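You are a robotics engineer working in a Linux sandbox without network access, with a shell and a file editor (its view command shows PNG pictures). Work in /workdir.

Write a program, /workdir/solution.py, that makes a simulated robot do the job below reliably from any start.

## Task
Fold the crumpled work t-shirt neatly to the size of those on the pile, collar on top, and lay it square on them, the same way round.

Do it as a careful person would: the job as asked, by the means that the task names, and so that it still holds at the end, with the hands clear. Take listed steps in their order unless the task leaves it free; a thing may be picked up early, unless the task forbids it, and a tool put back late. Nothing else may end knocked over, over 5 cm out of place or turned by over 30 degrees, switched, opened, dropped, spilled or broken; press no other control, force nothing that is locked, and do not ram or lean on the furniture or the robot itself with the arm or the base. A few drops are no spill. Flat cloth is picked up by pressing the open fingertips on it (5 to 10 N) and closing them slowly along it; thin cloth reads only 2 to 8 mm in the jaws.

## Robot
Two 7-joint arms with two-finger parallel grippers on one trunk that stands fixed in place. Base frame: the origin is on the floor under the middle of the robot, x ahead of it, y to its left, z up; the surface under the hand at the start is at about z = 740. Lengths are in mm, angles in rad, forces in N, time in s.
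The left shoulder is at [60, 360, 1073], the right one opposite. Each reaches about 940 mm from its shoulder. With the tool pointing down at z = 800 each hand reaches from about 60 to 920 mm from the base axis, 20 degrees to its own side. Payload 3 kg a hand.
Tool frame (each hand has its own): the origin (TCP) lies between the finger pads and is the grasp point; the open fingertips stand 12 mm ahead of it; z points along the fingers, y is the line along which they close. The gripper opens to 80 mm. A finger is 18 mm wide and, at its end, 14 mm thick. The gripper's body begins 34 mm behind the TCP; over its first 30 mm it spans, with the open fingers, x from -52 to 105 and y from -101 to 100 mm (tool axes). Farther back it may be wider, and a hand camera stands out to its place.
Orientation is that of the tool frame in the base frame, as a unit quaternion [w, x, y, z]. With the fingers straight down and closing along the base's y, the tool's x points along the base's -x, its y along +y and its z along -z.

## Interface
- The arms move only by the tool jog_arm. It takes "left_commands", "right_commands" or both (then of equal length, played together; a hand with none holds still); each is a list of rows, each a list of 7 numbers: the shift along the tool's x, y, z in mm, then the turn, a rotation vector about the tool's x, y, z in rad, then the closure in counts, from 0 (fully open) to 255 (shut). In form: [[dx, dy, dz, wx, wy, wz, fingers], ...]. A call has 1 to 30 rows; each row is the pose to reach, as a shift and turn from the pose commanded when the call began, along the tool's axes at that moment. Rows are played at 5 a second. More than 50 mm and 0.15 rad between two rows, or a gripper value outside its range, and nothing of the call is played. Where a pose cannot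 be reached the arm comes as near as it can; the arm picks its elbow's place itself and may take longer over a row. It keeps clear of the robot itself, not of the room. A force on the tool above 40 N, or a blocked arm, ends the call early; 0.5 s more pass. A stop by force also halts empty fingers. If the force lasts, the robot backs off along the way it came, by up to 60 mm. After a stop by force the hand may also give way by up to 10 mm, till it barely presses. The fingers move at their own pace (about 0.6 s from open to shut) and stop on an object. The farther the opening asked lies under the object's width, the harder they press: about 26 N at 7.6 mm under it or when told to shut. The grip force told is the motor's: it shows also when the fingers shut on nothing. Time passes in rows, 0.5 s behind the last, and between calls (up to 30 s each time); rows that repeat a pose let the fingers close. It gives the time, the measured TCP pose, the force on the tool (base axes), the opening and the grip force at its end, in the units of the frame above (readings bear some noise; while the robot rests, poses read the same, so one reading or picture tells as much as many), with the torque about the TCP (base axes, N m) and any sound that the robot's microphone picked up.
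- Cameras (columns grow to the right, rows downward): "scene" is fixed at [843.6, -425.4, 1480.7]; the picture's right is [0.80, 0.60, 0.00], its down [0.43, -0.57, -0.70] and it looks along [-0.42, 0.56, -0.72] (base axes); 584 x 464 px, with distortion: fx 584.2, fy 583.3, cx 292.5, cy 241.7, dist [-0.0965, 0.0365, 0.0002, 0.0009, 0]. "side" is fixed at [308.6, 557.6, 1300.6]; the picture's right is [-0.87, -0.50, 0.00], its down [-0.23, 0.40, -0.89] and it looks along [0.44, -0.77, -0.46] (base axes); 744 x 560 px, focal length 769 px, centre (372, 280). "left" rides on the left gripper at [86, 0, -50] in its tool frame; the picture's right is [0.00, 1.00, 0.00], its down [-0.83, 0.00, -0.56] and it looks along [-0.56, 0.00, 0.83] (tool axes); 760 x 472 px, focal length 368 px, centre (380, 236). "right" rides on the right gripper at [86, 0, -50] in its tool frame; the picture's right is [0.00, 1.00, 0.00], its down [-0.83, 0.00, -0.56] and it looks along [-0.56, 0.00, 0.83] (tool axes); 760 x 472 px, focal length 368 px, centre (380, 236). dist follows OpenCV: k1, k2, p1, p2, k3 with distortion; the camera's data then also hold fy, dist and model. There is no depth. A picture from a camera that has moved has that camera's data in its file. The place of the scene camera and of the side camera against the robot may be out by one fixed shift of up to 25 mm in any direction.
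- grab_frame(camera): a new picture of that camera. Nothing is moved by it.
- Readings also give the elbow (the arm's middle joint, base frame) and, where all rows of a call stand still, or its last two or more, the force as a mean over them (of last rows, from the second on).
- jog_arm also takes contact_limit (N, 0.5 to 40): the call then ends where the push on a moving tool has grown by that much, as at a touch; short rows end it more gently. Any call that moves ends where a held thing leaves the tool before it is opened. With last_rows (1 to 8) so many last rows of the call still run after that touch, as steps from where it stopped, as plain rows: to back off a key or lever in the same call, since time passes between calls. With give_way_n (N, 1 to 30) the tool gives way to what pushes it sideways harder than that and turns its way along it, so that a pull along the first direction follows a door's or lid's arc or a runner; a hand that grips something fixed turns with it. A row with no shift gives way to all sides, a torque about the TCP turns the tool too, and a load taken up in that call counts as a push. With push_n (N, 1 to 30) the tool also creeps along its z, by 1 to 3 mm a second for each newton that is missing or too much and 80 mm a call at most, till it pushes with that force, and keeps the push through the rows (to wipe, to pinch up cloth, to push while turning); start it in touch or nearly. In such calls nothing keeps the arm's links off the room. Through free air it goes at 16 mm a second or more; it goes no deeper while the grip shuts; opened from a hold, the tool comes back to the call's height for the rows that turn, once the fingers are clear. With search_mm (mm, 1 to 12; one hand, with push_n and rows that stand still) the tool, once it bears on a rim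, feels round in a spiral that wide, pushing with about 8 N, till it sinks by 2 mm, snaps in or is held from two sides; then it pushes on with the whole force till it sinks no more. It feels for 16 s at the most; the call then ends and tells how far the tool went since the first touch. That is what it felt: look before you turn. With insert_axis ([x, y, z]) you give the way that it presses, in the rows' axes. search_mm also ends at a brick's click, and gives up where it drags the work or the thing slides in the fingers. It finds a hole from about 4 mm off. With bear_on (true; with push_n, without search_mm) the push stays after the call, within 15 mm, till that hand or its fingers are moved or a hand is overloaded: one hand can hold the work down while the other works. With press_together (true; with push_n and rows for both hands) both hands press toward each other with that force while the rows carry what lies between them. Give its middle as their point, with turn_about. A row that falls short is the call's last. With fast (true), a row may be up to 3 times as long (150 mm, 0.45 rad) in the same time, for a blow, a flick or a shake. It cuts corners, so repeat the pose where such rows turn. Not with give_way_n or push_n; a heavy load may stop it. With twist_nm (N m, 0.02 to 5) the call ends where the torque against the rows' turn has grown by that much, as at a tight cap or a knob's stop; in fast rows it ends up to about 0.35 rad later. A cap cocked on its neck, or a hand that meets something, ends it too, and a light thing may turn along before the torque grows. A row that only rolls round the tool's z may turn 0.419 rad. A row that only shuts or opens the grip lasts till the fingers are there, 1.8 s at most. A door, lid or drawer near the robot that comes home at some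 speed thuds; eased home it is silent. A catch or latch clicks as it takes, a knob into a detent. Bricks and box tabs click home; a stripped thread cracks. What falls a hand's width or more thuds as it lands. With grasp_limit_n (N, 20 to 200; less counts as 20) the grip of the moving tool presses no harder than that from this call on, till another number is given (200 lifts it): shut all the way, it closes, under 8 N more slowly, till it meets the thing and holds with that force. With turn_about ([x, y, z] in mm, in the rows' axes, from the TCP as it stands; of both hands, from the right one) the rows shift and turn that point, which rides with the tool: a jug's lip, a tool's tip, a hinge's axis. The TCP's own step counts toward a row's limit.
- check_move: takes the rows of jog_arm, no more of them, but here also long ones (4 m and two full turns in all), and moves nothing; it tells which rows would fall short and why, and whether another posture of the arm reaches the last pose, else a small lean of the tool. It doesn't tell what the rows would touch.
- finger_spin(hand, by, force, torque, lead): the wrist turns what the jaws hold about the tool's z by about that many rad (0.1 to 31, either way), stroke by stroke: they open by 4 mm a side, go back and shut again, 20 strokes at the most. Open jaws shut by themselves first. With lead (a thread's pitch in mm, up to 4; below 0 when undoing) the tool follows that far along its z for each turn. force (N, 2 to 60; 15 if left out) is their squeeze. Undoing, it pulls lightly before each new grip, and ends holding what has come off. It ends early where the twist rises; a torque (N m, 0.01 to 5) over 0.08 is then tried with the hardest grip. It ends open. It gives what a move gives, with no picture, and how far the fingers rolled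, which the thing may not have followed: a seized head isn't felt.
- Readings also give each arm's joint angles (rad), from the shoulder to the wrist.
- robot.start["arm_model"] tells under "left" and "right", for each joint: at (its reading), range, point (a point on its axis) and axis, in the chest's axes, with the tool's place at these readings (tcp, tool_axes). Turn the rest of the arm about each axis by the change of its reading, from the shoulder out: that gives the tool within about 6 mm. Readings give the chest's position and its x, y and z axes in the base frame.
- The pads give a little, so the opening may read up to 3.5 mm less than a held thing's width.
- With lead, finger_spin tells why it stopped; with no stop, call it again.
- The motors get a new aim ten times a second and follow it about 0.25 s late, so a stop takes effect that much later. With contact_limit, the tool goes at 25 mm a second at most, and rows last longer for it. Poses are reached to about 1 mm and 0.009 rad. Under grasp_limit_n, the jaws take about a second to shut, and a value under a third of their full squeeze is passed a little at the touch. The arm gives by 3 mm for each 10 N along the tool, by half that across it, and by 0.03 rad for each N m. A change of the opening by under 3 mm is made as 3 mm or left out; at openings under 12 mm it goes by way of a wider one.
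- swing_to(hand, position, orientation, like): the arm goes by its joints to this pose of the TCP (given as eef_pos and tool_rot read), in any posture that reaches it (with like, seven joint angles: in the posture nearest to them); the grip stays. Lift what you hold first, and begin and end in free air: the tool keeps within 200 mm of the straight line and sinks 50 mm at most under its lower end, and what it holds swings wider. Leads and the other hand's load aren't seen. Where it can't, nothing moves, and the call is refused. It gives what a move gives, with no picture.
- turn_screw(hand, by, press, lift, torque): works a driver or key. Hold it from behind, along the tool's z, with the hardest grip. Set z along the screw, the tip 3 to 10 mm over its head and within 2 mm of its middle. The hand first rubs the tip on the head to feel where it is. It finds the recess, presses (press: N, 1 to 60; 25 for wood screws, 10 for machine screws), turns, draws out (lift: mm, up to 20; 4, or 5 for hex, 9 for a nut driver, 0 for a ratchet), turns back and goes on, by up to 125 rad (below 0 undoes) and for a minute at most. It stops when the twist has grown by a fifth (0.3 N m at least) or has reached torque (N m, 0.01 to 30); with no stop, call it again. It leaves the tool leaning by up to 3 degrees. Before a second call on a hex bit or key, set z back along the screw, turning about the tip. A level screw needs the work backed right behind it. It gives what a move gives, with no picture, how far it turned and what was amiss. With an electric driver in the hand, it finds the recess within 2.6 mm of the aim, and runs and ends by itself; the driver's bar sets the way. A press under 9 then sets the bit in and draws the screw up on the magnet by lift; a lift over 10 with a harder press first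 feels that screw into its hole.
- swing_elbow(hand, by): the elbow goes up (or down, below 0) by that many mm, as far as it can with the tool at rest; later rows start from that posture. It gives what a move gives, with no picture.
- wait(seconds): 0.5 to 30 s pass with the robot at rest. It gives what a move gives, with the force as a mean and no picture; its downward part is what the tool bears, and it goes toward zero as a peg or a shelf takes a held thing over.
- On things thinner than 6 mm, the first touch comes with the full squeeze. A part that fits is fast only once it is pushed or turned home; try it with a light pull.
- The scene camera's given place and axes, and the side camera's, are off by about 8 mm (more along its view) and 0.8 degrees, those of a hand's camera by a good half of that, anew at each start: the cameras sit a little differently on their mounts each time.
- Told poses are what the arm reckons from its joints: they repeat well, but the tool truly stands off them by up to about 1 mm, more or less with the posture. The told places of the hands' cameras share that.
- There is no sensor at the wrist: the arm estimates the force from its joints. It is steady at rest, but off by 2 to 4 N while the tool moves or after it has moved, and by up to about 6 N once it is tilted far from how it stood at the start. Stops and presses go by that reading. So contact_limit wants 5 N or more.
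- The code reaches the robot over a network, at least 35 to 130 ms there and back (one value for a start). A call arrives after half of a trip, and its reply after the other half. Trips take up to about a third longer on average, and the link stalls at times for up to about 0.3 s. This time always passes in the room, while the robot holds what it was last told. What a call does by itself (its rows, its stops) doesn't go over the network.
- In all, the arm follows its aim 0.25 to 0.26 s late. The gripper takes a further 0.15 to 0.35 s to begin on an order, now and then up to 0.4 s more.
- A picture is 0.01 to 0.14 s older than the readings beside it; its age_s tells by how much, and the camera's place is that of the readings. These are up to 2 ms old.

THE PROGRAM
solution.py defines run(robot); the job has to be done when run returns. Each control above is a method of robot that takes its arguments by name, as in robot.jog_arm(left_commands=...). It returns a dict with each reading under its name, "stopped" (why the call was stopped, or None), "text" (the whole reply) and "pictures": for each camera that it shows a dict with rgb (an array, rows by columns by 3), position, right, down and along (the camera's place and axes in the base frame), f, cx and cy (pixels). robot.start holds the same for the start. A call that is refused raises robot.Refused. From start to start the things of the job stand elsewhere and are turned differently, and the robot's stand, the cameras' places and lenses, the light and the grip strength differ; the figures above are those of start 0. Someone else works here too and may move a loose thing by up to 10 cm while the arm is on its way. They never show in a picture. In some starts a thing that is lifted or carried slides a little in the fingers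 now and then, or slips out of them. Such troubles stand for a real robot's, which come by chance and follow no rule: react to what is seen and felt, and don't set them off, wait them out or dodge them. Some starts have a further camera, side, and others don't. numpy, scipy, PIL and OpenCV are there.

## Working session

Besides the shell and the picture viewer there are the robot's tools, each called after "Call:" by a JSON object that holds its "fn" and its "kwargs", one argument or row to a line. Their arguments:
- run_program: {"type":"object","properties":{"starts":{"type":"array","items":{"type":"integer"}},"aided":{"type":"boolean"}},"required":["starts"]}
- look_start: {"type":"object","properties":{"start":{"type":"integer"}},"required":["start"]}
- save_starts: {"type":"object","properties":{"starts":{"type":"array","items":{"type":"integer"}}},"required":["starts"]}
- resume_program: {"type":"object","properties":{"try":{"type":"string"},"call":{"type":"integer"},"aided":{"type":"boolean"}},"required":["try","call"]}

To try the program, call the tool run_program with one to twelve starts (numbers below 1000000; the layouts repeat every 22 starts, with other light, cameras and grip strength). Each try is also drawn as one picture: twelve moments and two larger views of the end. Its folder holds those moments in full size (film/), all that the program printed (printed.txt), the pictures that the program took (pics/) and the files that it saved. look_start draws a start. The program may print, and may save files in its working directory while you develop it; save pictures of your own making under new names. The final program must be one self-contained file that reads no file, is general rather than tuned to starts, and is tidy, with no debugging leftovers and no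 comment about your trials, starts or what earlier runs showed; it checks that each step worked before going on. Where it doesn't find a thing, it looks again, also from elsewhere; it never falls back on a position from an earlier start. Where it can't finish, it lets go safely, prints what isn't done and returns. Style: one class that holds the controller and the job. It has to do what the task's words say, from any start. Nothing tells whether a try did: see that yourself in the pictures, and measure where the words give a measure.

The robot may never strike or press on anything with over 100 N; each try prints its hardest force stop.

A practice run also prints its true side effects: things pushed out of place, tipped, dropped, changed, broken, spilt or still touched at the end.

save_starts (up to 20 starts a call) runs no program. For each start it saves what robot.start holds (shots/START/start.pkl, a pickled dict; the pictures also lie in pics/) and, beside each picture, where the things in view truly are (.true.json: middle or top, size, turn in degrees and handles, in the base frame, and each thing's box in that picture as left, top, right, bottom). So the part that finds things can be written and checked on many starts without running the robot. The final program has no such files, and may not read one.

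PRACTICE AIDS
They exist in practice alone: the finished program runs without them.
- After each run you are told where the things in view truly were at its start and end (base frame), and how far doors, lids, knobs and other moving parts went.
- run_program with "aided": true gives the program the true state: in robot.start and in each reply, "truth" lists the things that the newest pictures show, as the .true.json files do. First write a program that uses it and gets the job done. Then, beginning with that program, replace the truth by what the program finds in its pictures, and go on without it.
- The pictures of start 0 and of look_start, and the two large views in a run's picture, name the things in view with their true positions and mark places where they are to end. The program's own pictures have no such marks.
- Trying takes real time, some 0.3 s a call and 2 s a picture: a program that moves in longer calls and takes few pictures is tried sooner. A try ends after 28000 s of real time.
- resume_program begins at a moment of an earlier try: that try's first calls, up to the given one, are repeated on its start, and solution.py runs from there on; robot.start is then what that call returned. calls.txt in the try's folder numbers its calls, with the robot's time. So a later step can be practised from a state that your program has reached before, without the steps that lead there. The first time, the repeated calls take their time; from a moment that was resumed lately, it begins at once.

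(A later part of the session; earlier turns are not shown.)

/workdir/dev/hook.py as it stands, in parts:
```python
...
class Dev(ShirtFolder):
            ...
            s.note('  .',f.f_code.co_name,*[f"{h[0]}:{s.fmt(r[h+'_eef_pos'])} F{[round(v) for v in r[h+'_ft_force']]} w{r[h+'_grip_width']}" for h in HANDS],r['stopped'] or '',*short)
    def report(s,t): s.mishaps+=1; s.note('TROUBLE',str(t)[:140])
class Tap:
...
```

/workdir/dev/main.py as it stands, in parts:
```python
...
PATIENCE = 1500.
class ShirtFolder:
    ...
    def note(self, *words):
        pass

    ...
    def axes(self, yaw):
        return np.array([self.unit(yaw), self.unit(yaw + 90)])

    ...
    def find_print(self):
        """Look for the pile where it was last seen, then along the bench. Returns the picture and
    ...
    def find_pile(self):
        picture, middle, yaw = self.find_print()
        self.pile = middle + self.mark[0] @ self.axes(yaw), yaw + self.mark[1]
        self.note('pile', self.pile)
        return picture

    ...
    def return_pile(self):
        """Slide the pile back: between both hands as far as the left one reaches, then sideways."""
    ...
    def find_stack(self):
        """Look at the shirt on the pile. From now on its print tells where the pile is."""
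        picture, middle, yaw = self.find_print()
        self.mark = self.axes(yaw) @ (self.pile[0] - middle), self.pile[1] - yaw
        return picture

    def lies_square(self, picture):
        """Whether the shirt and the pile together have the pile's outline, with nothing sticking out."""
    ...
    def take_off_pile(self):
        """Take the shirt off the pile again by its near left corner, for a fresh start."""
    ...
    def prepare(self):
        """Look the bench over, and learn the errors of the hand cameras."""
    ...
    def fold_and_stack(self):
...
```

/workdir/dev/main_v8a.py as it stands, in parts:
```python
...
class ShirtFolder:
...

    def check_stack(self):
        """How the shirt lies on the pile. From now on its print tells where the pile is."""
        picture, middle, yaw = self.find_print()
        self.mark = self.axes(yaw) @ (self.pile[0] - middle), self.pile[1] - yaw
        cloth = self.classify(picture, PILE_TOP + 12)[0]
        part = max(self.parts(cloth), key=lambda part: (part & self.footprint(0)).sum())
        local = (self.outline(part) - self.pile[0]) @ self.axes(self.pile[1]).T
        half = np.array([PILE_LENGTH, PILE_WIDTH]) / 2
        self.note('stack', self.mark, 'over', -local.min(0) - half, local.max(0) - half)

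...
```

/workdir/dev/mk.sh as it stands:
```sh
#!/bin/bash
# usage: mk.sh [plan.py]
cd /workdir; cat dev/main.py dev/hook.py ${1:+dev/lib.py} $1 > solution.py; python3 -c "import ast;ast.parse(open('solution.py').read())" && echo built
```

```bash
cd /workdir; sed -n 330,720p dev/main.py
```

```text
    @staticmethod
    def cells():
        return MAP_CORNER + CELL * np.stack(np.indices(MAP_SHAPE), -1)

    def classify(self, picture, height):
        """Plan views at a height of where a picture shows cloth, the bench, and white print."""
        rays = np.dstack([self.cells(), np.full(MAP_SHAPE, height)]) - np.asarray(picture['position'])
        depth = np.maximum(rays @ picture['along'], 1.)
        column = picture['f'] * (rays @ picture['right']) / depth + picture['cx'] - .5
        row = picture['f'] * (rays @ picture['down']) / depth + picture['cy'] - .5
        smooth = cv2.GaussianBlur(np.asarray(picture['rgb'], np.float32), (0, 0), .8)
        rgb = cv2.remap(smooth, column.astype(np.float32), row.astype(np.float32), cv2.INTER_LINEAR)
        light = rgb.sum(2) + 1
        red, green, blue = np.moveaxis(rgb, 2, 0) / light
        bench = (green - blue > .03) & (red < .28) & (light > 25)
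        if bench.sum() < 2000:
            raise RuntimeError('the bench is not in view')
        bluish = (blue - green > .1 - np.median((green - blue)[bench])) & (blue - red > .08) & (light > 60)
        plastic = ndimage.binary_opening(bluish & (red < .15) & (blue - green > .18), iterations=2)
        cloth = bluish & ~ndimage.binary_dilation(plastic, iterations=12)
        cloth = ndimage.binary_opening(ndimage.binary_closing(cloth))
        filled = ndimage.binary_fill_holes(cloth)
        white = filled & ~cloth & (light > (np.median(light[cloth]) if cloth.any() else 0))
        return filled, bench, white

    @staticmethod
    def area(mask):
        return mask.sum() * CELL ** 2

    @staticmethod
    def parts(mask):
        """The connected parts of a plan view that could be a garment, the largest first."""
        labels, count = ndimage.label(mask)
        areas = np.bincount(labels.ravel(), minlength=count + 1)[1:] * CELL ** 2
        return [labels == k + 1 for k in np.argsort(-areas) if areas[k] > 8000]

    @staticmethod
    def outline(mask):
        contours, _ = cv2.findContours(mask.astype(np.uint8), cv2.RETR_EXTERNAL, cv2.CHAIN_APPROX_NONE)
        points = MAP_CORNER + CELL * max(contours, key=len)[:, 0, ::-1]
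        return ndimage.gaussian_filter1d(points, 1.2, axis=0, mode='wrap')

    @staticmethod
    def farthest(points, direction):
        if not len(points):
            raise RuntimeError('the shirt has not the shape that was expected')
        return points[np.argmax(points @ np.asarray(direction, float))]

    def inside(self, mask, point, radius):
        """The middle of the cloth that lies within a radius of a point on its outline."""
        cells = self.cells()[mask]
        return cells[np.linalg.norm(cells - point, axis=1) < radius].mean(0)

    def extent(self, mask, axis, at, half=12.):
        """Where a plan view begins and ends along an axis, in a band at a place on the other axis."""
        first, last = np.round((np.array([at - half, at + half]) - MAP_CORNER[1 - axis]) / CELL).astype(int)
        band = np.moveaxis(mask, axis, 0)[:, first:last + 1]
        band = band[:, band.any(0)]
        if not band.size:
            raise RuntimeError('the shirt has not the shape that was expected')
        ends = np.median(np.argmax(band, 0)), len(band) - 1 - np.median(np.argmax(band[::-1], 0))
        return MAP_CORNER[axis] + CELL * np.array(ends)

    def neck(self, mask, facing, within, worst):
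        """The two collar tips, the farther first, of a neck opening that faces about a heading.
        None if no hollow of the outline fits better than the worst score."""
        points = self.outline(mask)
        hull = np.sort(cv2.convexHull(points.astype(np.float32), returnPoints=False)[:, 0])
        best = worst, None
        for first, last in zip(hull, np.append(hull[1:], hull[0] + len(points))):
            pocket = points[np.arange(first, last + 1) % len(points)]
            chord = np.linalg.norm(pocket[-1] - pocket[0])
            if chord < 100:
                continue
            along = (pocket[-1] - pocket[0]) / chord
            outward = np.array([along[1], -along[0]])
            outward *= np.sign(outward @ (pocket[0] - points.mean(0)))
            share = (pocket - pocket[0]) @ along / chord
            misfit = (pocket[0] - pocket) @ outward - 4 * NECK_DEPTH * share * (1 - share)
            score = abs(chord - NECK_WIDTH) / 12 + np.sqrt(np.mean(misfit ** 2)) / 1.8
            if score < best[0] and outward @ self.unit(facing) > self.unit(within)[0]:
                best = score, sorted(pocket[[0, -1]], key=lambda tip: -tip[0])
        self.note('neck', best)
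        return best[1]

    def along_outline(self, points, start, distance, heading):
        """The point of an outline at a distance from a start, most nearly along a heading."""
        return self.farthest(points[np.abs(np.linalg.norm(points - start, axis=1) - distance) < 2.5], self.unit(heading))

    def rectangle(self, mask, along=0.):
        """Centre, yaw, length and width of a folded garment that lies about along a heading."""
        points = self.outline(mask)

        def box(yaw):
            axes = self.axes(yaw)
            local = points @ axes.T
            low, high = local.min(0), local.max(0)
            gap = np.minimum(local - low, high - local).min(1)
            return np.minimum(gap, 25).mean(), (low + high) / 2 @ axes, yaw, *(high - low)

        return min((box(yaw) for yaw in along + np.arange(-40, 40.1, .5)), key=lambda fit: fit[0])[1:]

    def axes(self, yaw):
        return np.array([self.unit(yaw), self.unit(yaw + 90)])

    def footprint(self, margin):
        local = np.abs((self.cells() - self.pile[0]) @ self.axes(self.pile[1]).T)
        return (local < np.array([PILE_LENGTH, PILE_WIDTH]) / 2 + margin).all(2)

    def see_print(self, picture):
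        """The middle and the yaw of the print on top of the pile, if the picture shows it."""
        cloth, _, white = self.classify(picture, PILE_TOP + 22 * self.loaded)
        found = []
        for part in self.parts(cloth):
            centre, _, length, width = self.rectangle(part)
            cells = self.cells()[white & part]
            cells = cells[np.linalg.norm(cells - centre, axis=1) < 150]
            if (-80 < length - PILE_LENGTH < 90 and -60 < width - PILE_WIDTH < 90
                    and self.area(part) > .75 * length * width and len(cells) * CELL ** 2 > 1500):
                found.append((cells.mean(0), (self.across(cells) + 90) % 180 - 90))
        return min(found, key=lambda pose: pose[0][1]) if found else None

    def find_print(self):
        """Look for the pile where it was last seen, then along the bench. Returns the picture and
        the middle and the yaw of the print on top."""
        places = [(560., -450.), (540., -150.), (600., -650.)]
        if self.pile is not None:
            places.insert(0, (np.clip(self.pile[0][0] - 90, 500, 700), min(self.pile[0][1], -50)))
        for x, y in places:
            picture = self.look(RIGHT, x, y, 1270.)
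            pose = self.see_print(picture)
            if pose is not None:
                return picture, *pose
        raise RuntimeError('the pile was not found')

    def find_pile(self):
        picture, middle, yaw = self.find_print()
        self.pile = middle + self.mark[0] @ self.axes(yaw), yaw + self.mark[1]
        self.note('pile', self.pile)
        return picture

    def see_shirt(self, picture, height=BENCH + 5):
        """Plan views of the shirt and of its print, or None."""
        cloth, _, white = self.classify(picture, height)
        pile = self.footprint(25)
        parts = [part for part in self.parts(cloth) if (part & pile).sum() < .6 * part.sum()]
        parts = self.parts(parts[0] & ~pile) if parts else []
        return (parts[0], white & parts[0]) if parts else None

    def find_shirt(self, height=BENCH + 5):
        """Look down on the shirt, from elsewhere too if it does not show."""
        for hand, x, y in ((LEFT, 560., 240.), (RIGHT, 540., -100.), (LEFT, 480., 450.)):
            seen = self.see_shirt(self.look(hand, x, y), height)
            if seen is not None:
                return seen
        raise RuntimeError('the shirt was not found')

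    def find_edge(self):
        """Find the bench's front edge, and choose how near to it the shirt is folded."""
        y = self.pile[0][1] + 150
        cloth, bench, _ = self.classify(self.look(RIGHT, 510., y, 1270.), BENCH)
        self.edge = self.extent(ndimage.binary_opening(cloth | bench, iterations=4), 0, y, 150)[0]
        self.near = float(np.clip(self.edge - 10, 440, 558))

    def choose_place(self):
        """Choose where the hem is to lie: clear of the pile, and within the left hand's reach."""
        centre, yaw = self.pile
        pile_side = centre[1] + (PILE_WIDTH + PILE_LENGTH * abs(self.unit(yaw)[1])) / 2
        left_limit = SHOULDER[LEFT][1] - np.sqrt(860 ** 2 - (self.near + 230 - SHOULDER[LEFT][0]) ** 2)
        self.hem = max(-200., pile_side + 70, left_limit)
        self.note('edge', self.edge, 'near', self.near, 'hem', self.hem)

    # ---------------------------------------------------------------- untangling

    def take_heap(self, end):
        """Take the shirt in the left hand: at its collar's end if that shows, else at the given
        end, which is 1 for the left and -1 for the right."""
        shirt, _ = self.find_shirt(BENCH + 12)
        points = self.outline(shirt)
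        tips = self.neck(shirt, 0, 180, 3.5)
        if tips is not None:
            end = -1 if np.mean(tips, 0)[1] < points[:, 1].mean() - 50 else 1
        points = points[(points[:, 0] > self.edge + 15) & (np.linalg.norm(points - SHOULDER[LEFT][:2], axis=1) < 830)]
        tip = self.farthest(points, [0, end])
        spot = self.inside(shirt, tip, 50)
        self.note('heap', end, spot)
        self.pinch({LEFT: (spot, spot - tip, [-90, -180, -45])}, 50., BENCH + 6)

    def hang_and_trail(self, hand, x, end_y, height):
        """Let the shirt hang from a hand and trail it over the bench, its lowest point last."""
        side, start = SIDE[hand], self.position(hand)
        yaw, top = -side * 90, np.array([x, end_y - side * 430, 1540])
        while not self.reaches(hand, top, self.reaching_lean(hand, top, (60, -side * 25))):
            top += [0, side * 10, -2]
        self.carry(**{hand: [([*start[:2], max(start[2], BENCH + 220)], yaw),
                             ([x, (start[1] + top[1]) / 2, 1300], yaw, (40, 0)), (top, yaw, (60, -side * 25))]})
        if self.mishaps:
            self.shake(hand)
        self.set_grips([hand], [SHUT] * 3)
        self.carry(35, **{hand: [([x, end_y - side * 130, height + 90], yaw, (45, 0)),
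                                 ([x, end_y, height], yaw, (30, 0))]})

    def find_tail(self, hand, x, held_y):
        """The tip of the shirt that trails on the bench towards this hand's side, and a spot just
        inside it. None if the shirt does not come down to the bench."""
        side = SIDE[hand]
        for distance in (375, 495):
            self.swing(hand, [x - 20, held_y + side * distance, 1020], -side * 90, (0, side * 20))
            seen = self.see_shirt(self.picture(hand))
            if seen is None:
                return None
            tip = self.farthest(self.outline(seen[0]), [0, side])
            self.note('tail', hand, tip)
            if side * (tip[1] - held_y) < distance + 170:
                return (tip, self.inside(seen[0], tip, 27)) if side * (tip[1] - held_y) > 90 else None
        return None

    def take_lowest(self, hand):
        """Take the lowest point of the shirt as it hangs from the other hand."""
        holder, x = OTHER[hand], max(580., self.edge + 90)
        y = 400. if holder == LEFT else self.hem - 40
        for height in (1250., 1040.):
            self.park(hand)
            self.hang_and_trail(holder, x, y, height)
            tail = self.find_tail(hand, x, y)
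            if tail is not None:
                tip, spot = tail
                return self.pinch({hand: (spot, spot - tip, -SIDE[hand] * np.array([90, 65, 40]))}, 36.)
        raise RuntimeError('the lowest point of the shirt was not found')

    def lay_diagonal(self):
        """Stretch the shirt between the hands and lay it out; the right hand keeps its corner."""
        self.carry(left=[(self.shift(LEFT, 0, 0, 150),), ([640, self.hem + 610, 1280], -90, (30, 0))],
                   right=[(self.shift(RIGHT, 0, 0, 150 * (self.position(RIGHT)[2] < 900)),),
                          ([640, self.hem, 1280], 90, (30, 0))])
        y = {RIGHT: self.hem, LEFT: self.hem + self.stretch(755, 30)}
        near = float(np.clip(self.edge - 60, 440, 500))
        for step, *points in ((45, (900, 1270, 60)), (35, (910, 1200, 55), (near + 70, 830, 0), (near, 775, 0))):
            self.carry(step, **{h: [([x, y[h], z], None, (tilt, 0)) for x, z, tilt in points] for h in HANDS})
        self.let_go(LEFT)

    def edge_target(self, points, start, distances, heading, turns):
        """A pinch of the left hand across the shirt's far edge, at the first of some distances
        from a start that is within reach. Returns that distance and the target."""
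        for distance in distances:
            point = self.along_outline(points, start, distance, heading)
            normal = (self.across(points[np.linalg.norm(points - point, axis=1) < 30]) + 45) % 180 - 45
            target = point - 15 * self.unit(normal), -self.unit(normal), normal - np.array(turns)
            if self.pinch_attitude(LEFT, target[0], target[2]):
                break
        self.note('edge target', distance, target)
        return distance, target

    def take_side(self):
        """Laid out by a hem corner and the opposite sleeve, the shirt has a shoulder at its far
        edge, a side's length from that corner. Take it, and lay the shirt out by that side."""
        self.swing(LEFT, [560, self.hem + 480, 1280], 0, (-10, 0))
        shirt, _ = self.see_shirt(self.picture(LEFT)) or self.find_shirt()
        if self.neck(shirt, -40, 50, 3.5) is not None:
            self.let_go(RIGHT)
            raise RuntimeError('the shirt lies with its collar to the right')
        points, corner = self.outline(shirt), self.position(RIGHT)[:2]
        distance, target = self.edge_target(points, corner, (630, 640, 650), 0, (90, 75, 60, 45, 30))
        bearings = [self.heading(self.along_outline(points, corner, d, 0) - corner) for d in (570, 622)]
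        self.note('shoulder', bearings)
        if not bearings[0] + 2 < bearings[1] < 59:
            raise RuntimeError('the shoulder does not show on the spread shirt')
        self.pinch({LEFT: target})

        # The other hem corner may lie across the held side. It slides off while that hangs steep.
        steep = np.array([640., self.hem + 310, 1310.])
        self.carry(left=[(self.shift(LEFT, -10, 0, 100),), (steep, 0, (30, 0)),
                         *[(steep + [0, 0, drop],) for drop in (-40, 0) * 3]],
                   right=[(self.shift(RIGHT, 10, 10, 10),), *[([570, self.hem + 60, 800],)] * 7])
        self.lift_by_side(565)
        self.lay_by_side(self.stretch(SIDE_LENGTH + 5, 20), 180 - 2 * (distance - 630), min(self.near + HALF_WIDTH, 600))

    def spread(self, end):
        """From a heap, or from whichever hand still holds the shirt, to the shirt lying flat."""
        if not self.holds(RIGHT):
            if not self.holds(LEFT):
                self.take_heap(end)
                self.carry(left=[(self.shift(LEFT, 0, 0, 60),)])
                self.find_pile()
                self.choose_place()
            self.take_lowest(RIGHT)
            self.carry(right=[(self.shift(RIGHT, 0, 0, 120),)])
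        self.set_grips([LEFT], [OPEN] * 3)
        self.take_lowest(LEFT)
        self.lay_diagonal()
        self.take_side()

    # ---------------------------------------------------------------- folding

    def lift_by_side(self, span):
        """Hang the shirt from a shoulder in the left hand and a hem corner in the right."""
        y = {RIGHT: self.hem + 18, LEFT: self.hem + 18 + span}
        self.carry(**{h: [([640, y[h], 1370 + 15 * (h == RIGHT)], None, (30, 0))] for h in HANDS})

    def lay_by_side(self, span, shoulder, middle):
        """Draw the hanging shirt flat towards the robot, its middle line to an x, and fold the held
        side back onto it. The left hand holds it as far from its middle line as shoulder says."""
        y = {RIGHT: self.hem + 18, LEFT: self.hem + 18 + span}
        turn = {LEFT: middle - shoulder + 38, RIGHT: middle - SIDE_SEAM + 42}
        self.carry(35, **{h: [([x, y[h], z + 15 * (h == RIGHT)], None, (tilt, 0))
                              for x, z, tilt in ((880, 1370, 65), (940, 1290, 70))] for h in HANDS})
        self.carry(35, **{h: [([min(940, middle + 300), y[h], 1190], None, (50, 0)),
                              ([turn[h] + 150, y[h], 860], None, UPRIGHT),
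                              ([turn[h], y[h], BENCH + 35],)] for h in HANDS})
        back = {h: max(2 * (self.near + 11 + 5 * SIDE[h] - turn[h]), 40) for h in HANDS}
        self.carry(20, **{h: [([turn[h] + share * back[h], y[h], BENCH + 33 + rise * back[h]], None, (tilt, 0))
                              for share, rise, tilt in ((.1, .23, 0), (.47, .36, 0), (.85, .19, -15), (1, 0, -15))]
                          for h in HANDS})
        self.let_go(*HANDS)

    def landmarks(self, shirt):
        """The middle of the neck, or None, and the shoulder and the hem corner on the far side."""
        points, tips, neck = self.outline(shirt), self.neck(shirt, 90, 30, 4.), None
        hem = self.farthest(points, [1, -1.2])
        if tips is None:
            sleeve = self.farthest(points[points[:, 1] > hem[1] + 400], [1, .1])
            shoulder = self.along_outline(points, sleeve, 200, 120)
        else:
            neck = tips[0] + NECK_WIDTH / 2 * self.unit(self.heading(tips[1] - tips[0]))
            shoulder = self.along_outline(points, tips[0], 138, 20)
        self.note('marks', neck, shoulder, hem, 'area', self.area(shirt))
        if not (530 < np.linalg.norm(hem - shoulder) < 690 and abs(hem[0] - shoulder[0]) < 170 and self.area(shirt) > 14e4):
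            raise RuntimeError('the shirt does not lie flat')
        return neck, shoulder, hem

    def lies_ready(self, shirt, neck, hem):
        """Whether the shirt lies smooth and straight, with its near side folded to the right width."""
        near, far = np.transpose([self.extent(shirt, 0, neck[1] - v) for v in (100, 220, 340, 460, 580)]) - neck[0]
        self.note('flat', near, far, hem - neck)
        return (abs(near[:3].min() + HALF_WIDTH) < 21 and np.ptp(near[:3]) < 22 and near[3:].min() > near[:3].min() - 12
                and np.abs(far[2:] - SIDE_SEAM - 17).max() < 36 and abs(neck[1] - hem[1] - SHIRT_LENGTH - 15) < 45)

    def turn_face_down(self):
        """Turn the shirt over by its far side until it lies ready, with the print underneath."""
        for turns in range(6):
            shirt, white = self.find_shirt()
            neck, shoulder, hem = self.landmarks(shirt)
            face_up = self.area(white) > 600
            self.note('white', self.area(white))
            if turns and not face_up and neck is not None and self.lies_ready(shirt, neck, hem):
                return shirt, neck, shoulder, hem
            if turns == 5:
                break
            spots = self.pinch({LEFT: (shoulder + [-6, -15], [-.4, -1], [0, -180]),
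                                RIGHT: (hem + [-14, 16], [-.4, 1], [0, 180, 195])})
            self.carry(**{h: [(self.shift(h, -10, 0, 100),), ([620, spots[h][1], 1150], None, (20, 0))] for h in HANDS})
            self.lift_by_side(min(np.linalg.norm(spots[LEFT] - spots[RIGHT]), 580))
            if turns:
                self.shake(*HANDS)
            self.lay_by_side(self.stretch(SIDE_LENGTH, 13), 195, min(self.near + HALF_WIDTH, np.inf if face_up else 600))
        raise RuntimeError('the shirt does not come to lie smooth and face down')

    def fold_far_side(self, shirt, neck, shoulder, hem):
        """Fold the far side in by its sleeve and its hem corner, so that the strip has its width
        and the neck is in its middle."""
        near = self.extent(shirt, 0, neck[1] - 220, 100)[0]
        fold = neck[0] + HALF_WIDTH + .7 * (HALF_WIDTH - (neck[0] - near))
        _, sleeve = self.edge_target(self.outline(shirt), shoulder, (110, 95, 80, 65, 50), 20, (260, 245, 232))
        spots, paths = self.pinch({LEFT: sleeve, RIGHT: (hem + [-14, 16], [-.4, 1], [180, 195], -10)}), {}
        for hand, middle, pull in ((LEFT, fold + 12, 4), (RIGHT, fold - 10, 0)):
            start = spots[hand] + [0, pull]
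            end = np.array([min(2 * middle - start[0], start[0] - 60), start[1]])
            paths[hand] = [(np.append(start, BENCH + 22),),
                           *self.arc(start, end, (start[0] - end[0]) / 4, *self.attitude(hand), 45)]
        self.note('far fold', near, fold, spots, [path[-1][0] for path in paths.values()])
        self.carry(20, **paths)
        self.let_go(*HANDS)

    def fold_hem(self):
        """Bring the hem up to the shoulders."""
        shirt, _ = self.find_shirt(BENCH + 10)
        bottom, top = np.percentile(self.outline(shirt)[:, 1], [0, 100])
        self.note('strip', bottom, top, [self.extent(shirt, 0, top - v) for v in (60, 120, 220, 340, 460, 580)])
        if abs(top - bottom - SHIRT_LENGTH) > 70:
            raise RuntimeError('the shirt did not fold into a strip')
        near, far = self.extent(shirt, 0, bottom + 55)
        x = {LEFT: far - 36, RIGHT: max(near + 30, self.edge + 16)}
        spots = {h: np.array([x[h], self.extent(shirt, 1, x[h], 24)[0] + 24]) for h in HANDS}
        spots.update(self.pinch({LEFT: (spots[LEFT], [0, 1], [-190, -198, -205])}, 56., BENCH + 4))
        x, y = spots[LEFT]
        self.carry(20, left=[([x - 2, y + 10, BENCH + 45],), ([x - 6, y + 65, BENCH + 65], -190, (0, -22))])
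        spots.update(self.pinch({RIGHT: (spots[RIGHT], [0, 1], [200], 20)}, 56., BENCH + 4))
        paths = {}
        for hand, yaw, lean, lead, inward, short in ((LEFT, -180, (0, -30), 60, 16, 17), (RIGHT, 210, (16, 0), 0, -6, 33)):
            (x, start), fold = spots[hand], top - FOLDED_LENGTH - short
```

```bash
cd /workdir; sed -n 720,1150p dev/main.py
```

```text
            (x, start), fold = spots[hand], top - FOLDED_LENGTH - short
            end = np.array([x - inward, 2 * fold - start, BENCH + 45])
            while not self.reaches(hand, end, self.reaching_lean(hand, end, lean)):
                end += [0, -4, 4]
            paths[hand] = [([x, start + 10 + lead, BENCH + 60],), ([x, start + 90 + .7 * lead, BENCH + 110],),
                           ([x, fold, BENCH + 125],), ([end[0], end[1] - 70, end[2] + 50], yaw, lean), (end,)]
        self.note('hem fold', spots, fold, [path[-1][0] for path in paths.values()])
        self.carry(30, **paths)
        self.let_go(*HANDS)

    def measure_package(self):
        shirt, _ = self.find_shirt(BENCH + 15)
        fit = self.rectangle(shirt, 90)
        self.note('package', fit, 'fill', self.area(shirt) / (fit[2] * fit[3]))
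        if abs(fit[2] - FOLDED_LENGTH - 6) > 25 or abs(fit[3] - 2 * HALF_WIDTH - 6) > 24 or self.area(shirt) < .87 * fit[2] * fit[3]:
            raise RuntimeError('the folded shirt has not the size and shape of those on the pile')
        return shirt, fit

    # ---------------------------------------------------------------- the pile

    def beside_pile(self, turn):
        """The pose in which the fingertips touch the middle of the side that is pushed to move the
        pile along its heading plus a turn. They lean so as to bear on the lowest shirt alone."""
        depth, tilt = (PILE_WIDTH if turn else PILE_LENGTH) / 2 + 9, 14 if self.loaded else 3
        lean = tilt * self.unit(self.pile[1] + turn)
        tip = np.append(self.pile[0] - depth * self.unit(self.pile[1] + turn), BENCH + 6 + tilt / 10)
        return tip - FINGERTIP * self.fingers(lean), lean

    def shove(self, turn, length):
        """Push the pile by one side, with the open fingertips of the right hand."""
        angle = self.home[1] - 2 + turn
        normal, yaw = np.append(self.unit(angle), 0), angle - 2 * turn
        side, lean = self.beside_pile(turn)
        path = [side + along * normal for along in np.linspace(-24 - abs(self.pile[1] - self.home[1]), length, 9)]
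        for point in path:
            while not self.reaches(RIGHT, point, lean):
                point[:2] -= 2 * self.unit(self.home[1])
        self.note('shove', turn, length, path[0], path[-1])
        self.park(LEFT)
        self.swing(RIGHT, path[0] + [0, 0, 120], yaw, lean)
        self.grip[RIGHT] = 10
        self.move(right=[(path[0] + [0, 0, rise], yaw, lean) for rise in (80, 45, 15, 0)])
        for _ in range(3):
            ahead = [(point, yaw, lean) for point in path if (point - self.position(RIGHT)) @ normal > 4]
            try:
                if ahead:
                    self.move(12, {'contact_limit': 20}, right=ahead)
                break
            except RuntimeError:
                self.note('jam')
        self.pile = self.pile[0] + max((self.position(RIGHT) - side) @ normal, 0) * normal[:2], self.pile[1]
        self.move(right=[(self.position(RIGHT) - 15 * normal + [0, 0, rise],) for rise in (8, 130)])

    def hold_for(self, goal):
        """How far short of its middle both hands can hold the pile all the way to a goal, or None."""
        forward, way = np.append(self.unit(self.pile[1]), 0), np.append(goal - self.pile[0], 0)
        sides = {h: self.beside_pile(-SIDE[h] * 90) for h in HANDS}
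        return next((back for back in range(30, 131, 10)
                     if all(self.reaches(h, side + share * way - (back - 15) * forward, lean)
                            for h, (side, lean) in sides.items() for share in (0, 1))), None)

    def slide_pile(self, goal):
        """Hold the pile between the open fingertips of both hands, and slide it to a goal."""
        back = (self.hold_for(goal) or 130) * np.append(self.unit(self.pile[1]), 0)
        outward, paths = {h: np.append(self.unit(self.pile[1] + SIDE[h] * 90), 0) for h in HANDS}, {}
        for hand in HANDS:
            side, lean = self.beside_pile(-SIDE[hand] * 90)
            paths[hand] = [(side - back + 18 * outward[hand] + [0, 0, rise], self.pile[1] - SIDE[hand] * 90, lean)
                           for rise in (120, 80, 45, 15, 0)]
            self.swing(hand, *paths[hand][0])
            self.grip[hand] = 10
        self.move(**{h: paths[h][1:] for h in HANDS})
        squeeze = {'push_n': 18, 'press_together': True}
        self.note('slide', goal, back)
        try:
            self.set_grips(HANDS, [10] * 10, **squeeze)
            self.move(10, squeeze, **{h: [(self.shift(h, *(goal - self.pile[0]), 0),)] for h in HANDS})
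            self.pile = goal, self.pile[1]
        except RuntimeError:
            self.note('jam')
        self.move(**{h: [(self.position(h) + 16 * outward[h] + [0, 0, rise],) for rise in (3, 130)] for h in HANDS})

    def fetch_pile(self, package):
        """Slide the pile to where both hands reach it, clear of the folded shirt."""
        self.find_pile()
        self.home = self.home or self.pile
        for _ in range(6):
            centre, yaw = self.pile
            clear = package[0][1] - (package[2] + PILE_WIDTH + PILE_LENGTH * abs(self.unit(yaw)[1])) / 2 - 60
            y = min(-130., clear)
            corner = [PILE_LENGTH / 2 + 5, PILE_WIDTH / 2 - 5] @ self.axes(yaw) - SHOULDER[LEFT][:2]
            x = min(np.sqrt(895 ** 2 - (corner[1] + y) ** 2) - corner[0], 700.)
            if centre[1] < y - 20:
                self.shove(90, (y - centre[1]) / self.unit(yaw)[0])
            elif centre[0] > x + 12:
                self.slide_pile(np.array([x - 12, y]))
            else:
                return
            self.find_pile()
        raise RuntimeError('the pile did not slide within reach of both hands')

    def return_pile(self):
        """Slide the pile back: between both hands as far as the left one reaches, then sideways."""
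        axes = self.axes(self.home[1] - 2)
        for _ in range(6):
            ahead, left = axes @ (self.home[0] - self.pile[0])
            goals = (self.home[0] + short * axes[1] for short in np.arange(0, 20 - left, 20))
            goal = next((goal for goal in goals if self.hold_for(goal)), None)
            if ahead > 18 and goal is not None:
                self.slide_pile(goal)
            elif abs(left) > 18:
                self.shove(np.sign(left) * 90, abs(left))
            elif ahead > 30:
                self.shove(0, ahead)
            else:
                break
            self.find_pile()
        self.note('returned', self.pile, self.home)
        if np.linalg.norm(self.home[0] - self.pile[0]) > 40:
            raise RuntimeError('the pile did not slide back to its place')
        self.home = None

    def lay_on_pile(self, shirt, package):
        """Lift the folded shirt by its bottom fold, turn it and draw it onto the pile, print up."""
        centre, heading = package[:2]
        near, far = self.extent(shirt, 0, centre[1] - FOLDED_LENGTH / 2 + 60)
        x = {LEFT: far - 45, RIGHT: near + 58}
        spots = {h: np.array([x[h], self.extent(shirt, 1, x[h])[0] + 18]) for h in HANDS}
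        spots = self.pinch({LEFT: (spots[LEFT], [0, 1], [heading - 269], -10),
                            RIGHT: (spots[RIGHT], [0, 1], [heading - 70], 20)}, 56., BENCH + 8, (3.6, 3.4, 2.5))
        held = {h: self.axes(heading) @ (spots[h] - centre) for h in HANDS}
        length = -np.mean([held[h][0] for h in HANDS])
        self.note('held', held, length, [self.width(h) for h in HANDS])

        def both(*poses):
            """Waypoints from poses of the held end: its middle, its heading, its slope and the leans."""
            paths = {h: [] for h in HANDS}
            for (spot, z, angle, slope, *leans), hand in itertools.product(poses, HANDS):
                ahead, aside = (held[hand] + [length, 0]) * [.5, 1]
                point = spot + [ahead * self.unit(slope)[0], aside] @ self.axes(angle)
                yaw = angle - 269 if hand == LEFT else .78 * angle - 50
                paths[hand].append((np.append(point, z - ahead * self.unit(slope)[1]), yaw, leans[hand == RIGHT]))
            return paths

        goal, yaw = self.pile
        up, forward, high = self.unit(heading), self.unit(yaw), PILE_TOP + FOLDED_LENGTH + 65
        start = centre - length * up
        self.carry(30, **both((start + 8 * up, BENCH + 60, heading, 20, (-8, 0), (19, 8)),
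                              (start + 40 * up, BENCH + 160, heading, 60, (-5, 0), (17, 17)),
                              (start + 100 * up, BENCH + 310, heading + 10, 90, UPRIGHT, (14, 23)),
                              (start + 120 * up, high, heading + 25, 90, UPRIGHT, (12, 20))))
        far, near = goal + (PILE_LENGTH / 2 + 5) * forward, goal - (PILE_LENGTH / 2 - 26) * forward
        self.carry(35, **both((np.array([600, 150]), high, 150, 90, UPRIGHT, (5, 9)),
                              (np.array([650, goal[1]]), high, 180 + yaw, 90, (10, -5), (10, 0)),
                              (far, high, 180 + yaw, 90, (35, -10), (35, 0))))
        self.set_grips(HANDS, [SHUT] * 5)
        self.carry(25, **both((far, PILE_TOP + FOLDED_LENGTH + 5, 180 + yaw, 90, (35, -10), (35, 0)),
                              (near + 40 * forward, PILE_TOP + 60, 180 + yaw, 160, UPRIGHT, UPRIGHT),
                              (near, PILE_TOP + 35, 180 + yaw, 170, UPRIGHT, UPRIGHT)))
        self.loaded = True
        self.let_go(*HANDS)

    def find_stack(self):
        """Look at the shirt on the pile. From now on its print tells where the pile is."""
        picture, middle, yaw = self.find_print()
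        self.mark = self.axes(yaw) @ (self.pile[0] - middle), self.pile[1] - yaw
        return picture

    def lies_square(self, picture):
        """Whether the shirt and the pile together have the pile's outline, with nothing sticking out."""
        stack = max(self.parts(self.classify(picture, PILE_TOP + 12)[0]), key=lambda part: (part & self.footprint(0)).sum())
        centre, yaw, length, width = self.rectangle(stack, self.pile[1])
        along, aside = self.axes(yaw) @ (self.outline(stack) - centre).T
        flank = aside[np.abs(along) < length / 2 - 45]
        sticking_out = width / 2 - min(np.median(flank[flank > 0]), -np.median(flank[flank < 0]))
        self.note('stack', self.mark, length, width, 'out', sticking_out, 'fill', self.area(stack) / length / width)
        return length < PILE_LENGTH + 28 and width < PILE_WIDTH + 25 and sticking_out < 22 and abs(self.mark[1]) < 10

    def take_off_pile(self):
        """Take the shirt off the pile again by its near left corner, for a fresh start."""
        forward, left = self.axes(self.pile[1])
        spot = self.pile[0] - (PILE_LENGTH / 2 - 45) * forward + (PILE_WIDTH / 2 - 45) * left
        self.park(RIGHT)
        self.pinch({LEFT: (spot, forward - left, [-90, -135], 0)}, 50., PILE_TOP + 12)
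        self.loaded, self.mark = False, (PRINT_TO_MIDDLE, 0.)
        self.carry(left=[(self.shift(LEFT, 40, 0, 150),), ([600, spot[1] + 150, 1400], -90, (40, 0))])

    # ---------------------------------------------------------------- the job

    def report(self, trouble):
        self.mishaps += 1
        print(f"{self.state['clock']:.0f} s: {trouble}")

    def free_hands(self, keep=None):
        """After a mishap: open the hands and lift them clear, but for one that keeps its hold."""
        for hand in HANDS:
            if hand != keep:
                try:
                    self.set_grips([hand], [OPEN] * 3)
                    if self.position(hand)[2] < 900:
                        self.move(**{hand: [(self.shift(hand, 0, 0, 130),)]})
                    self.park(hand)
                except RuntimeError as trouble:
                    self.report(trouble)

    def put_down(self):
        """Trail whatever is still held onto the free part of the bench, and free the hands."""
        hand = next((h for h in HANDS if self.holds(h) and self.position(h)[2] > 830), None)
        self.free_hands(hand)
        if hand is not None:
            x, y = max(580., self.edge + 130), 120. if self.home is not None else self.hem + 120
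            try:
                self.move(**{hand: [([x, min(y + 300, 420 if hand == LEFT else 180), 1300], -SIDE[hand] * 90, (30, 0)),
                                    ([x, y, 820], None, UPRIGHT)]})
            except RuntimeError as trouble:
                self.report(trouble)
            self.free_hands()

    def prepare(self):
        """Look the bench over, and learn the errors of the hand cameras."""
        self.find_pile()
        self.calibrate(RIGHT, self.pile[0], PILE_TOP)
        self.find_edge()
        self.choose_place()
        tip = self.farthest(self.outline(self.find_shirt(BENCH + 12)[0]), [0, 1])
        self.calibrate(LEFT, tip - [0, 60], BENCH + 12)

    def open_out(self):
        """Spread the shirt and turn it face down, going on from whatever hold a mishap leaves."""
        for tries in itertools.count(1):
            try:
                self.spread(-1 if tries % 4 == 0 else 1)
                return self.turn_face_down()
            except RuntimeError as trouble:
                if self.state['clock'] > PATIENCE:
                    raise
                self.report(trouble)
            if tries % 3:
                self.free_hands(next((h for h in (RIGHT, LEFT) if self.holds(h)), None))
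            else:
                self.put_down()

    def fold_and_stack(self):
        self.fold_far_side(*self.open_out())
        self.fold_hem()
        self.fetch_pile(self.measure_package()[1])
        self.lay_on_pile(*self.measure_package())
        if not self.lies_square(self.find_stack()):
            if self.state['clock'] < PATIENCE:
                self.take_off_pile()
            raise RuntimeError('the shirt does not lie square on the pile')

    def run(self):
        stacked = False
        try:
            self.prepare()
            while not stacked and self.state['clock'] < PATIENCE:
                try:
                    self.fold_and_stack()
                    stacked = True
                except RuntimeError as trouble:
                    self.report(trouble)
                    self.put_down()
                if self.home is not None:
                    self.return_pile()
        except RuntimeError as trouble:
            self.report(trouble)
        self.free_hands()
        if not stacked:
            print('Not done: the shirt does not lie neatly folded on the pile.')
        if self.home is not None:
            print('Not done: the pile is not back in its place.')


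def run(robot):
    ShirtFolder(robot).run()
```

```bash
cd /workdir; grep -hE '^[0-9]+ TROUBLE' runs/06*/log.txt runs/07*/log.txt | sed -E 's/^[0-9]+ //; s/\[.*//; s/[0-9.]+/N/g' | cut -c1-80 | sort | uniq -c | sort -rn | head -30; grep -E 'TROUBLE.*slipped' runs/0[5-7]*/log.txt | head -20; ls runs | tail -15; cat dev/t9.py
```

```text
     22 TROUBLE the collar does not show on the spread shirt
     12 TROUBLE the collar does not show on the flat shirt
     10 TROUBLE the pile did not slide within reach of both hands
      8 TROUBLE the shirt lies with its collar to the right
      6 TROUBLE the left hand cannot reach the cloth at 
      6 TROUBLE a move was stopped: stopped in row N (left hand): the held thing left th
      5 TROUBLE the shirt does not come to lie smooth and face down
      3 TROUBLE the shoulder does not show on the spread shirt
      3 TROUBLE a move was stopped: stopped in row N (right hand): the held thing left t
      2 TROUBLE the shirt does not lie flat
      2 TROUBLE the right hand cannot reach the cloth at 
      2 TROUBLE the left hand did not reach 
      1 TROUBLE the shirt has not the shape that was expected
      1 TROUBLE the cloth slipped from the left hand
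      1 TROUBLE a move was stopped: stopped in row N (right hand): the force on the tool
runs/066_start40/log.txt:160 TROUBLE the cloth slipped from the left hand
071_start63
071_start64
072_start24
073_start66
073_start67
073_start71
073_start72
073_start74
073_start76
073_start78
073_start79
073_start80
073_start82
073_start83
073_start87
import sys,glob,re; sys.path.insert(0,'/workdir/dev')
from ortho import *
import main as M
f=M.ShirtFolder.__new__(M.ShirtFolder); out=[]
f.note=lambda *w: out.append(w); f.mark=(0,0)
for run in sys.argv[1].split(','):
  for d in sorted(glob.glob(f'/workdir/runs/{run}_start*')):
    L=open(d+'/log.txt').read().splitlines()
    fs=[x for x in sorted(glob.glob(d+'/pics/*.png'),key=lambda f:int(f.split('/')[-1].split('_')[0])) if '/000_' not in x]
    f.pile=(np.array([691.,-129.]),1.58); res=[]
    for l in L:
        m=re.match(r'\d+   [TG] (\d+)',l)
        if m: n=int(m[1])
        m=re.match(r'\d+ pile \[\[(\S+) (\S+)\] (\S+)\]',l)
        if m: f.pile=np.array([float(m[1]),float(m[2])]),float(m[3])
        if re.match(r'\d+ (stack|returned)',l) and (res or 'stack' in l):
            ok=f.lies_square(load(fs[n-1])); o=out[-1]; res.append(f'{ok!s:5} {o[2]:.0f} x {o[3]:.0f} out {o[5]:.0f} fill {o[7]:.2f}')
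    if res: print(d[-11:],' | '.join(res))
```

```bash
cd /workdir; grep -E -B2 'TROUBLE.*held thing' runs/0[67]*/log.txt | cut -c1-220 | head -50; python3 - <<'E'
import re
p='dev/main.py'; s=open(p).read()
s=s.replace('''    def find_stack(self):
        """Look at the shirt on the pile. From now on its print tells where the pile is."""
        picture, middle, yaw = self.find_print()
        self.mark = self.axes(yaw) @ (self.pile[0] - middle), self.pile[1] - yaw
        return picture
''','''    def check_stack(self):
        """Whether the shirt was laid on the pile well. From now on its print tells where the pile is."""
        try:
            picture, middle, yaw = self.find_print()
        except RuntimeError:
            return False
        self.mark = self.axes(yaw) @ (self.pile[0] - middle), self.pile[1] - yaw
        return self.lies_square(picture)
''')
s=s.replace('''        if not self.lies_square(self.find_stack()):
            if self.state['clock'] < PATIENCE:
                self.take_off_pile()
            raise''','''        if not self.check_stack() and self.state['clock'] < PATIENCE:
            self.take_off_pile()
            raise''')
s=s.replace('''        stacked = False
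        try:
            self.prepare()
            while not stacked and self.state['clock'] < PATIENCE:
                try:
                    self.fold_and_stack()
                    stacked = True
''','''        stacked = False
        try:
            self.prepare()
            while not self.loaded and self.state['clock'] < PATIENCE:
                try:
                    self.fold_and_stack()
''')
s=s.replace('''                    self.return_pile()
        except''','''                    self.return_pile()
            stacked = self.loaded and self.lies_square(self.find_pile())
        except''')
open(p,'w').write(s)
p='dev/hook.py'; s=open(p).read()
s=s.replace("    def report(s,t)","""    forced=False
    def check_stack(s):
        ok=super().check_stack()
        if s.edge<385 and not s.forced: s.forced=True; s.note('FORCED'); return False
        return ok
    def report(s,t)""")
open(p,'w').write(s)
E
dev/mk.sh; grep -n "check_stack" solution.py
```

```text
runs/066_start27/log.txt-232   . spread l:[581 401 1251] F[1, 0, -1] w80.0 r:[529 22 871] F[1, -1, -1] w1.9 
runs/066_start27/log.txt-235   . hang_and_trail l:[400 540 1150] F[-1, -1, 0] w80.0 r:[580 103 1290] F[1, 0, -1] w0.0 stopped in row 10 (right hand): the held thing left the tool; the commanded pose is now the measured o
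runs/066_start27/log.txt:235 TROUBLE a move was stopped: stopped in row 10 (right hand): the held thing left the tool; the commanded pose is now the measured one
--
runs/066_start36/log.txt-301   . lay_diagonal l:[900 710 1270] F[0, 0, -2] w3.5 r:[901 -51 1270] F[0, 2, 0] w1.8 
runs/066_start36/log.txt-305   . lay_diagonal l:[652 709 910] F[1, 1, -1] w3.4 r:[651 -48 911] F[-3, -1, 1] w0.0 stopped in row 18 (right hand): the held thing left the tool; the commanded pose is now the measured one
runs/066_start36/log.txt:305 TROUBLE a move was stopped: stopped in row 18 (right hand): the held thing left the tool; the commanded pose is now the measured one
--
runs/066_start37/log.txt-694   . pinch l:[700 297 756] F[-3, -1, 7] w7.7 r:[686 -137 1250] F[1, -2, 1] w2.5 
runs/066_start37/log.txt-695   . lay_diagonal l:[700 298 880] F[0, -1, 1] w0.0 r:[686 -137 1250] F[-1, -1, 0] w2.5 stopped in row 4 (left hand): the held thing left the tool; the commanded pose is now the measured one
runs/066_start37/log.txt:695 TROUBLE a move was stopped: stopped in row 4 (left hand): the held thing left the tool; the commanded pose is now the measured one
--
runs/066_start37/log.txt-726   . pinch l:[691 292 756] F[-2, -1, 8] w7.3 r:[686 -137 1249] F[0, 0, -1] w2.5 
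runs/066_start37/log.txt-727   . lay_diagonal l:[691 293 877] F[0, -1, 1] w0.0 r:[686 -137 1249] F[-1, 0, -1] w2.5 stopped in row 4 (left hand): the held thing left the tool; the commanded pose is now the measured one
runs/066_start37/log.txt:727 TROUBLE a move was stopped: stopped in row 4 (left hand): the held thing left the tool; the commanded pose is now the measured one
--
runs/066_start40/log.txt-486   . pinch l:[838 276 755] F[-2, -1, 7] w5.4 r:[442 -200 774] F[2, 2, 0] w4.8 
runs/066_start40/log.txt-487   . lift_by_side l:[830 275 834] F[-2, -1, -2] w0.0 r:[434 -200 858] F[0, 1, -2] w4.8 stopped in row 3 (left hand): the held thing left the tool; the commanded pose is now the measured one
runs/066_start40/log.txt:487 TROUBLE a move was stopped: stopped in row 3 (left hand): the held thing left the tool; the commanded pose is now the measured one
--
runs/066_start40/log.txt-563   . pinch l:[788 312 755] F[-1, 0, 7] w5.4 r:[441 -200 774] F[2, 1, 0] w4.5 
runs/066_start40/log.txt-564   . lift_by_side l:[779 311 834] F[0, -1, -1] w0.0 r:[433 -200 858] F[0, 1, 0] w4.5 stopped in row 3 (left hand): the held thing left the tool; the commanded pose is now the measured one
runs/066_start40/log.txt:564 TROUBLE a move was stopped: stopped in row 3 (left hand): the held thing left the tool; the commanded pose is now the measured one
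--
runs/066_start40/log.txt-716   . lay_by_side l:[939 448 1292] F[0, -2, -4] w2.2 r:[940 -184 1306] F[1, 5, -1] w3.2 
runs/066_start40/log.txt-722   . lay_by_side l:[442 450 774] F[0, -3, 0] w0.0 r:[370 -180 774] F[2, 1, 0] w3.2 stopped in row 23 (left hand): the held thing left the tool; the commanded pose is now the measured one
runs/066_start40/log.txt:722 TROUBLE a move was stopped: stopped in row 23 (left hand): the held thing left the tool; the commanded pose is now the measured one
--
runs/073_start76/log.txt-430   . pinch l:[579 399 1249] F[-2, 0, -1] w2.3 r:[609 14.7 755] F[5, -2, 7] w8.0 
runs/073_start76/log.txt-431   . spread l:[579 399 1248] F[-2, 1, -2] w2.3 r:[607 15.5 870] F[4, 1, 0] w0.0 stopped in row 3 (right hand): the held thing left the tool; the commanded pose is now the measured one
runs/073_start76/log.txt:431 TROUBLE a move was stopped: stopped in row 3 (right hand): the held thing left the tool; the commanded pose is now the measured one
--
runs/073_start80/log.txt-94   . pinch l:[675 279 755] F[2, 0, 7] w8.0 r:[616 -195 1248] F[0, 0, -1] w2.8 
runs/073_start80/log.txt-95   . lay_diagonal l:[674 280 860] F[1, -1, -2] w0.0 r:[617 -195 1248] F[0, 2, -1] w2.8 stopped in row 3 (left hand): the held thing left the tool; the commanded pose is now the measured one
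runs/073_start80/log.txt:95 TROUBLE a move was stopped: stopped in row 3 (left hand): the held thing left the tool; the commanded pose is now the measured one
built
882:    def check_stack(self):
970:        if not self.check_stack() and self.state['clock'] < PATIENCE:
1025:    def check_stack(s):
1026:        ok=super().check_stack()
```

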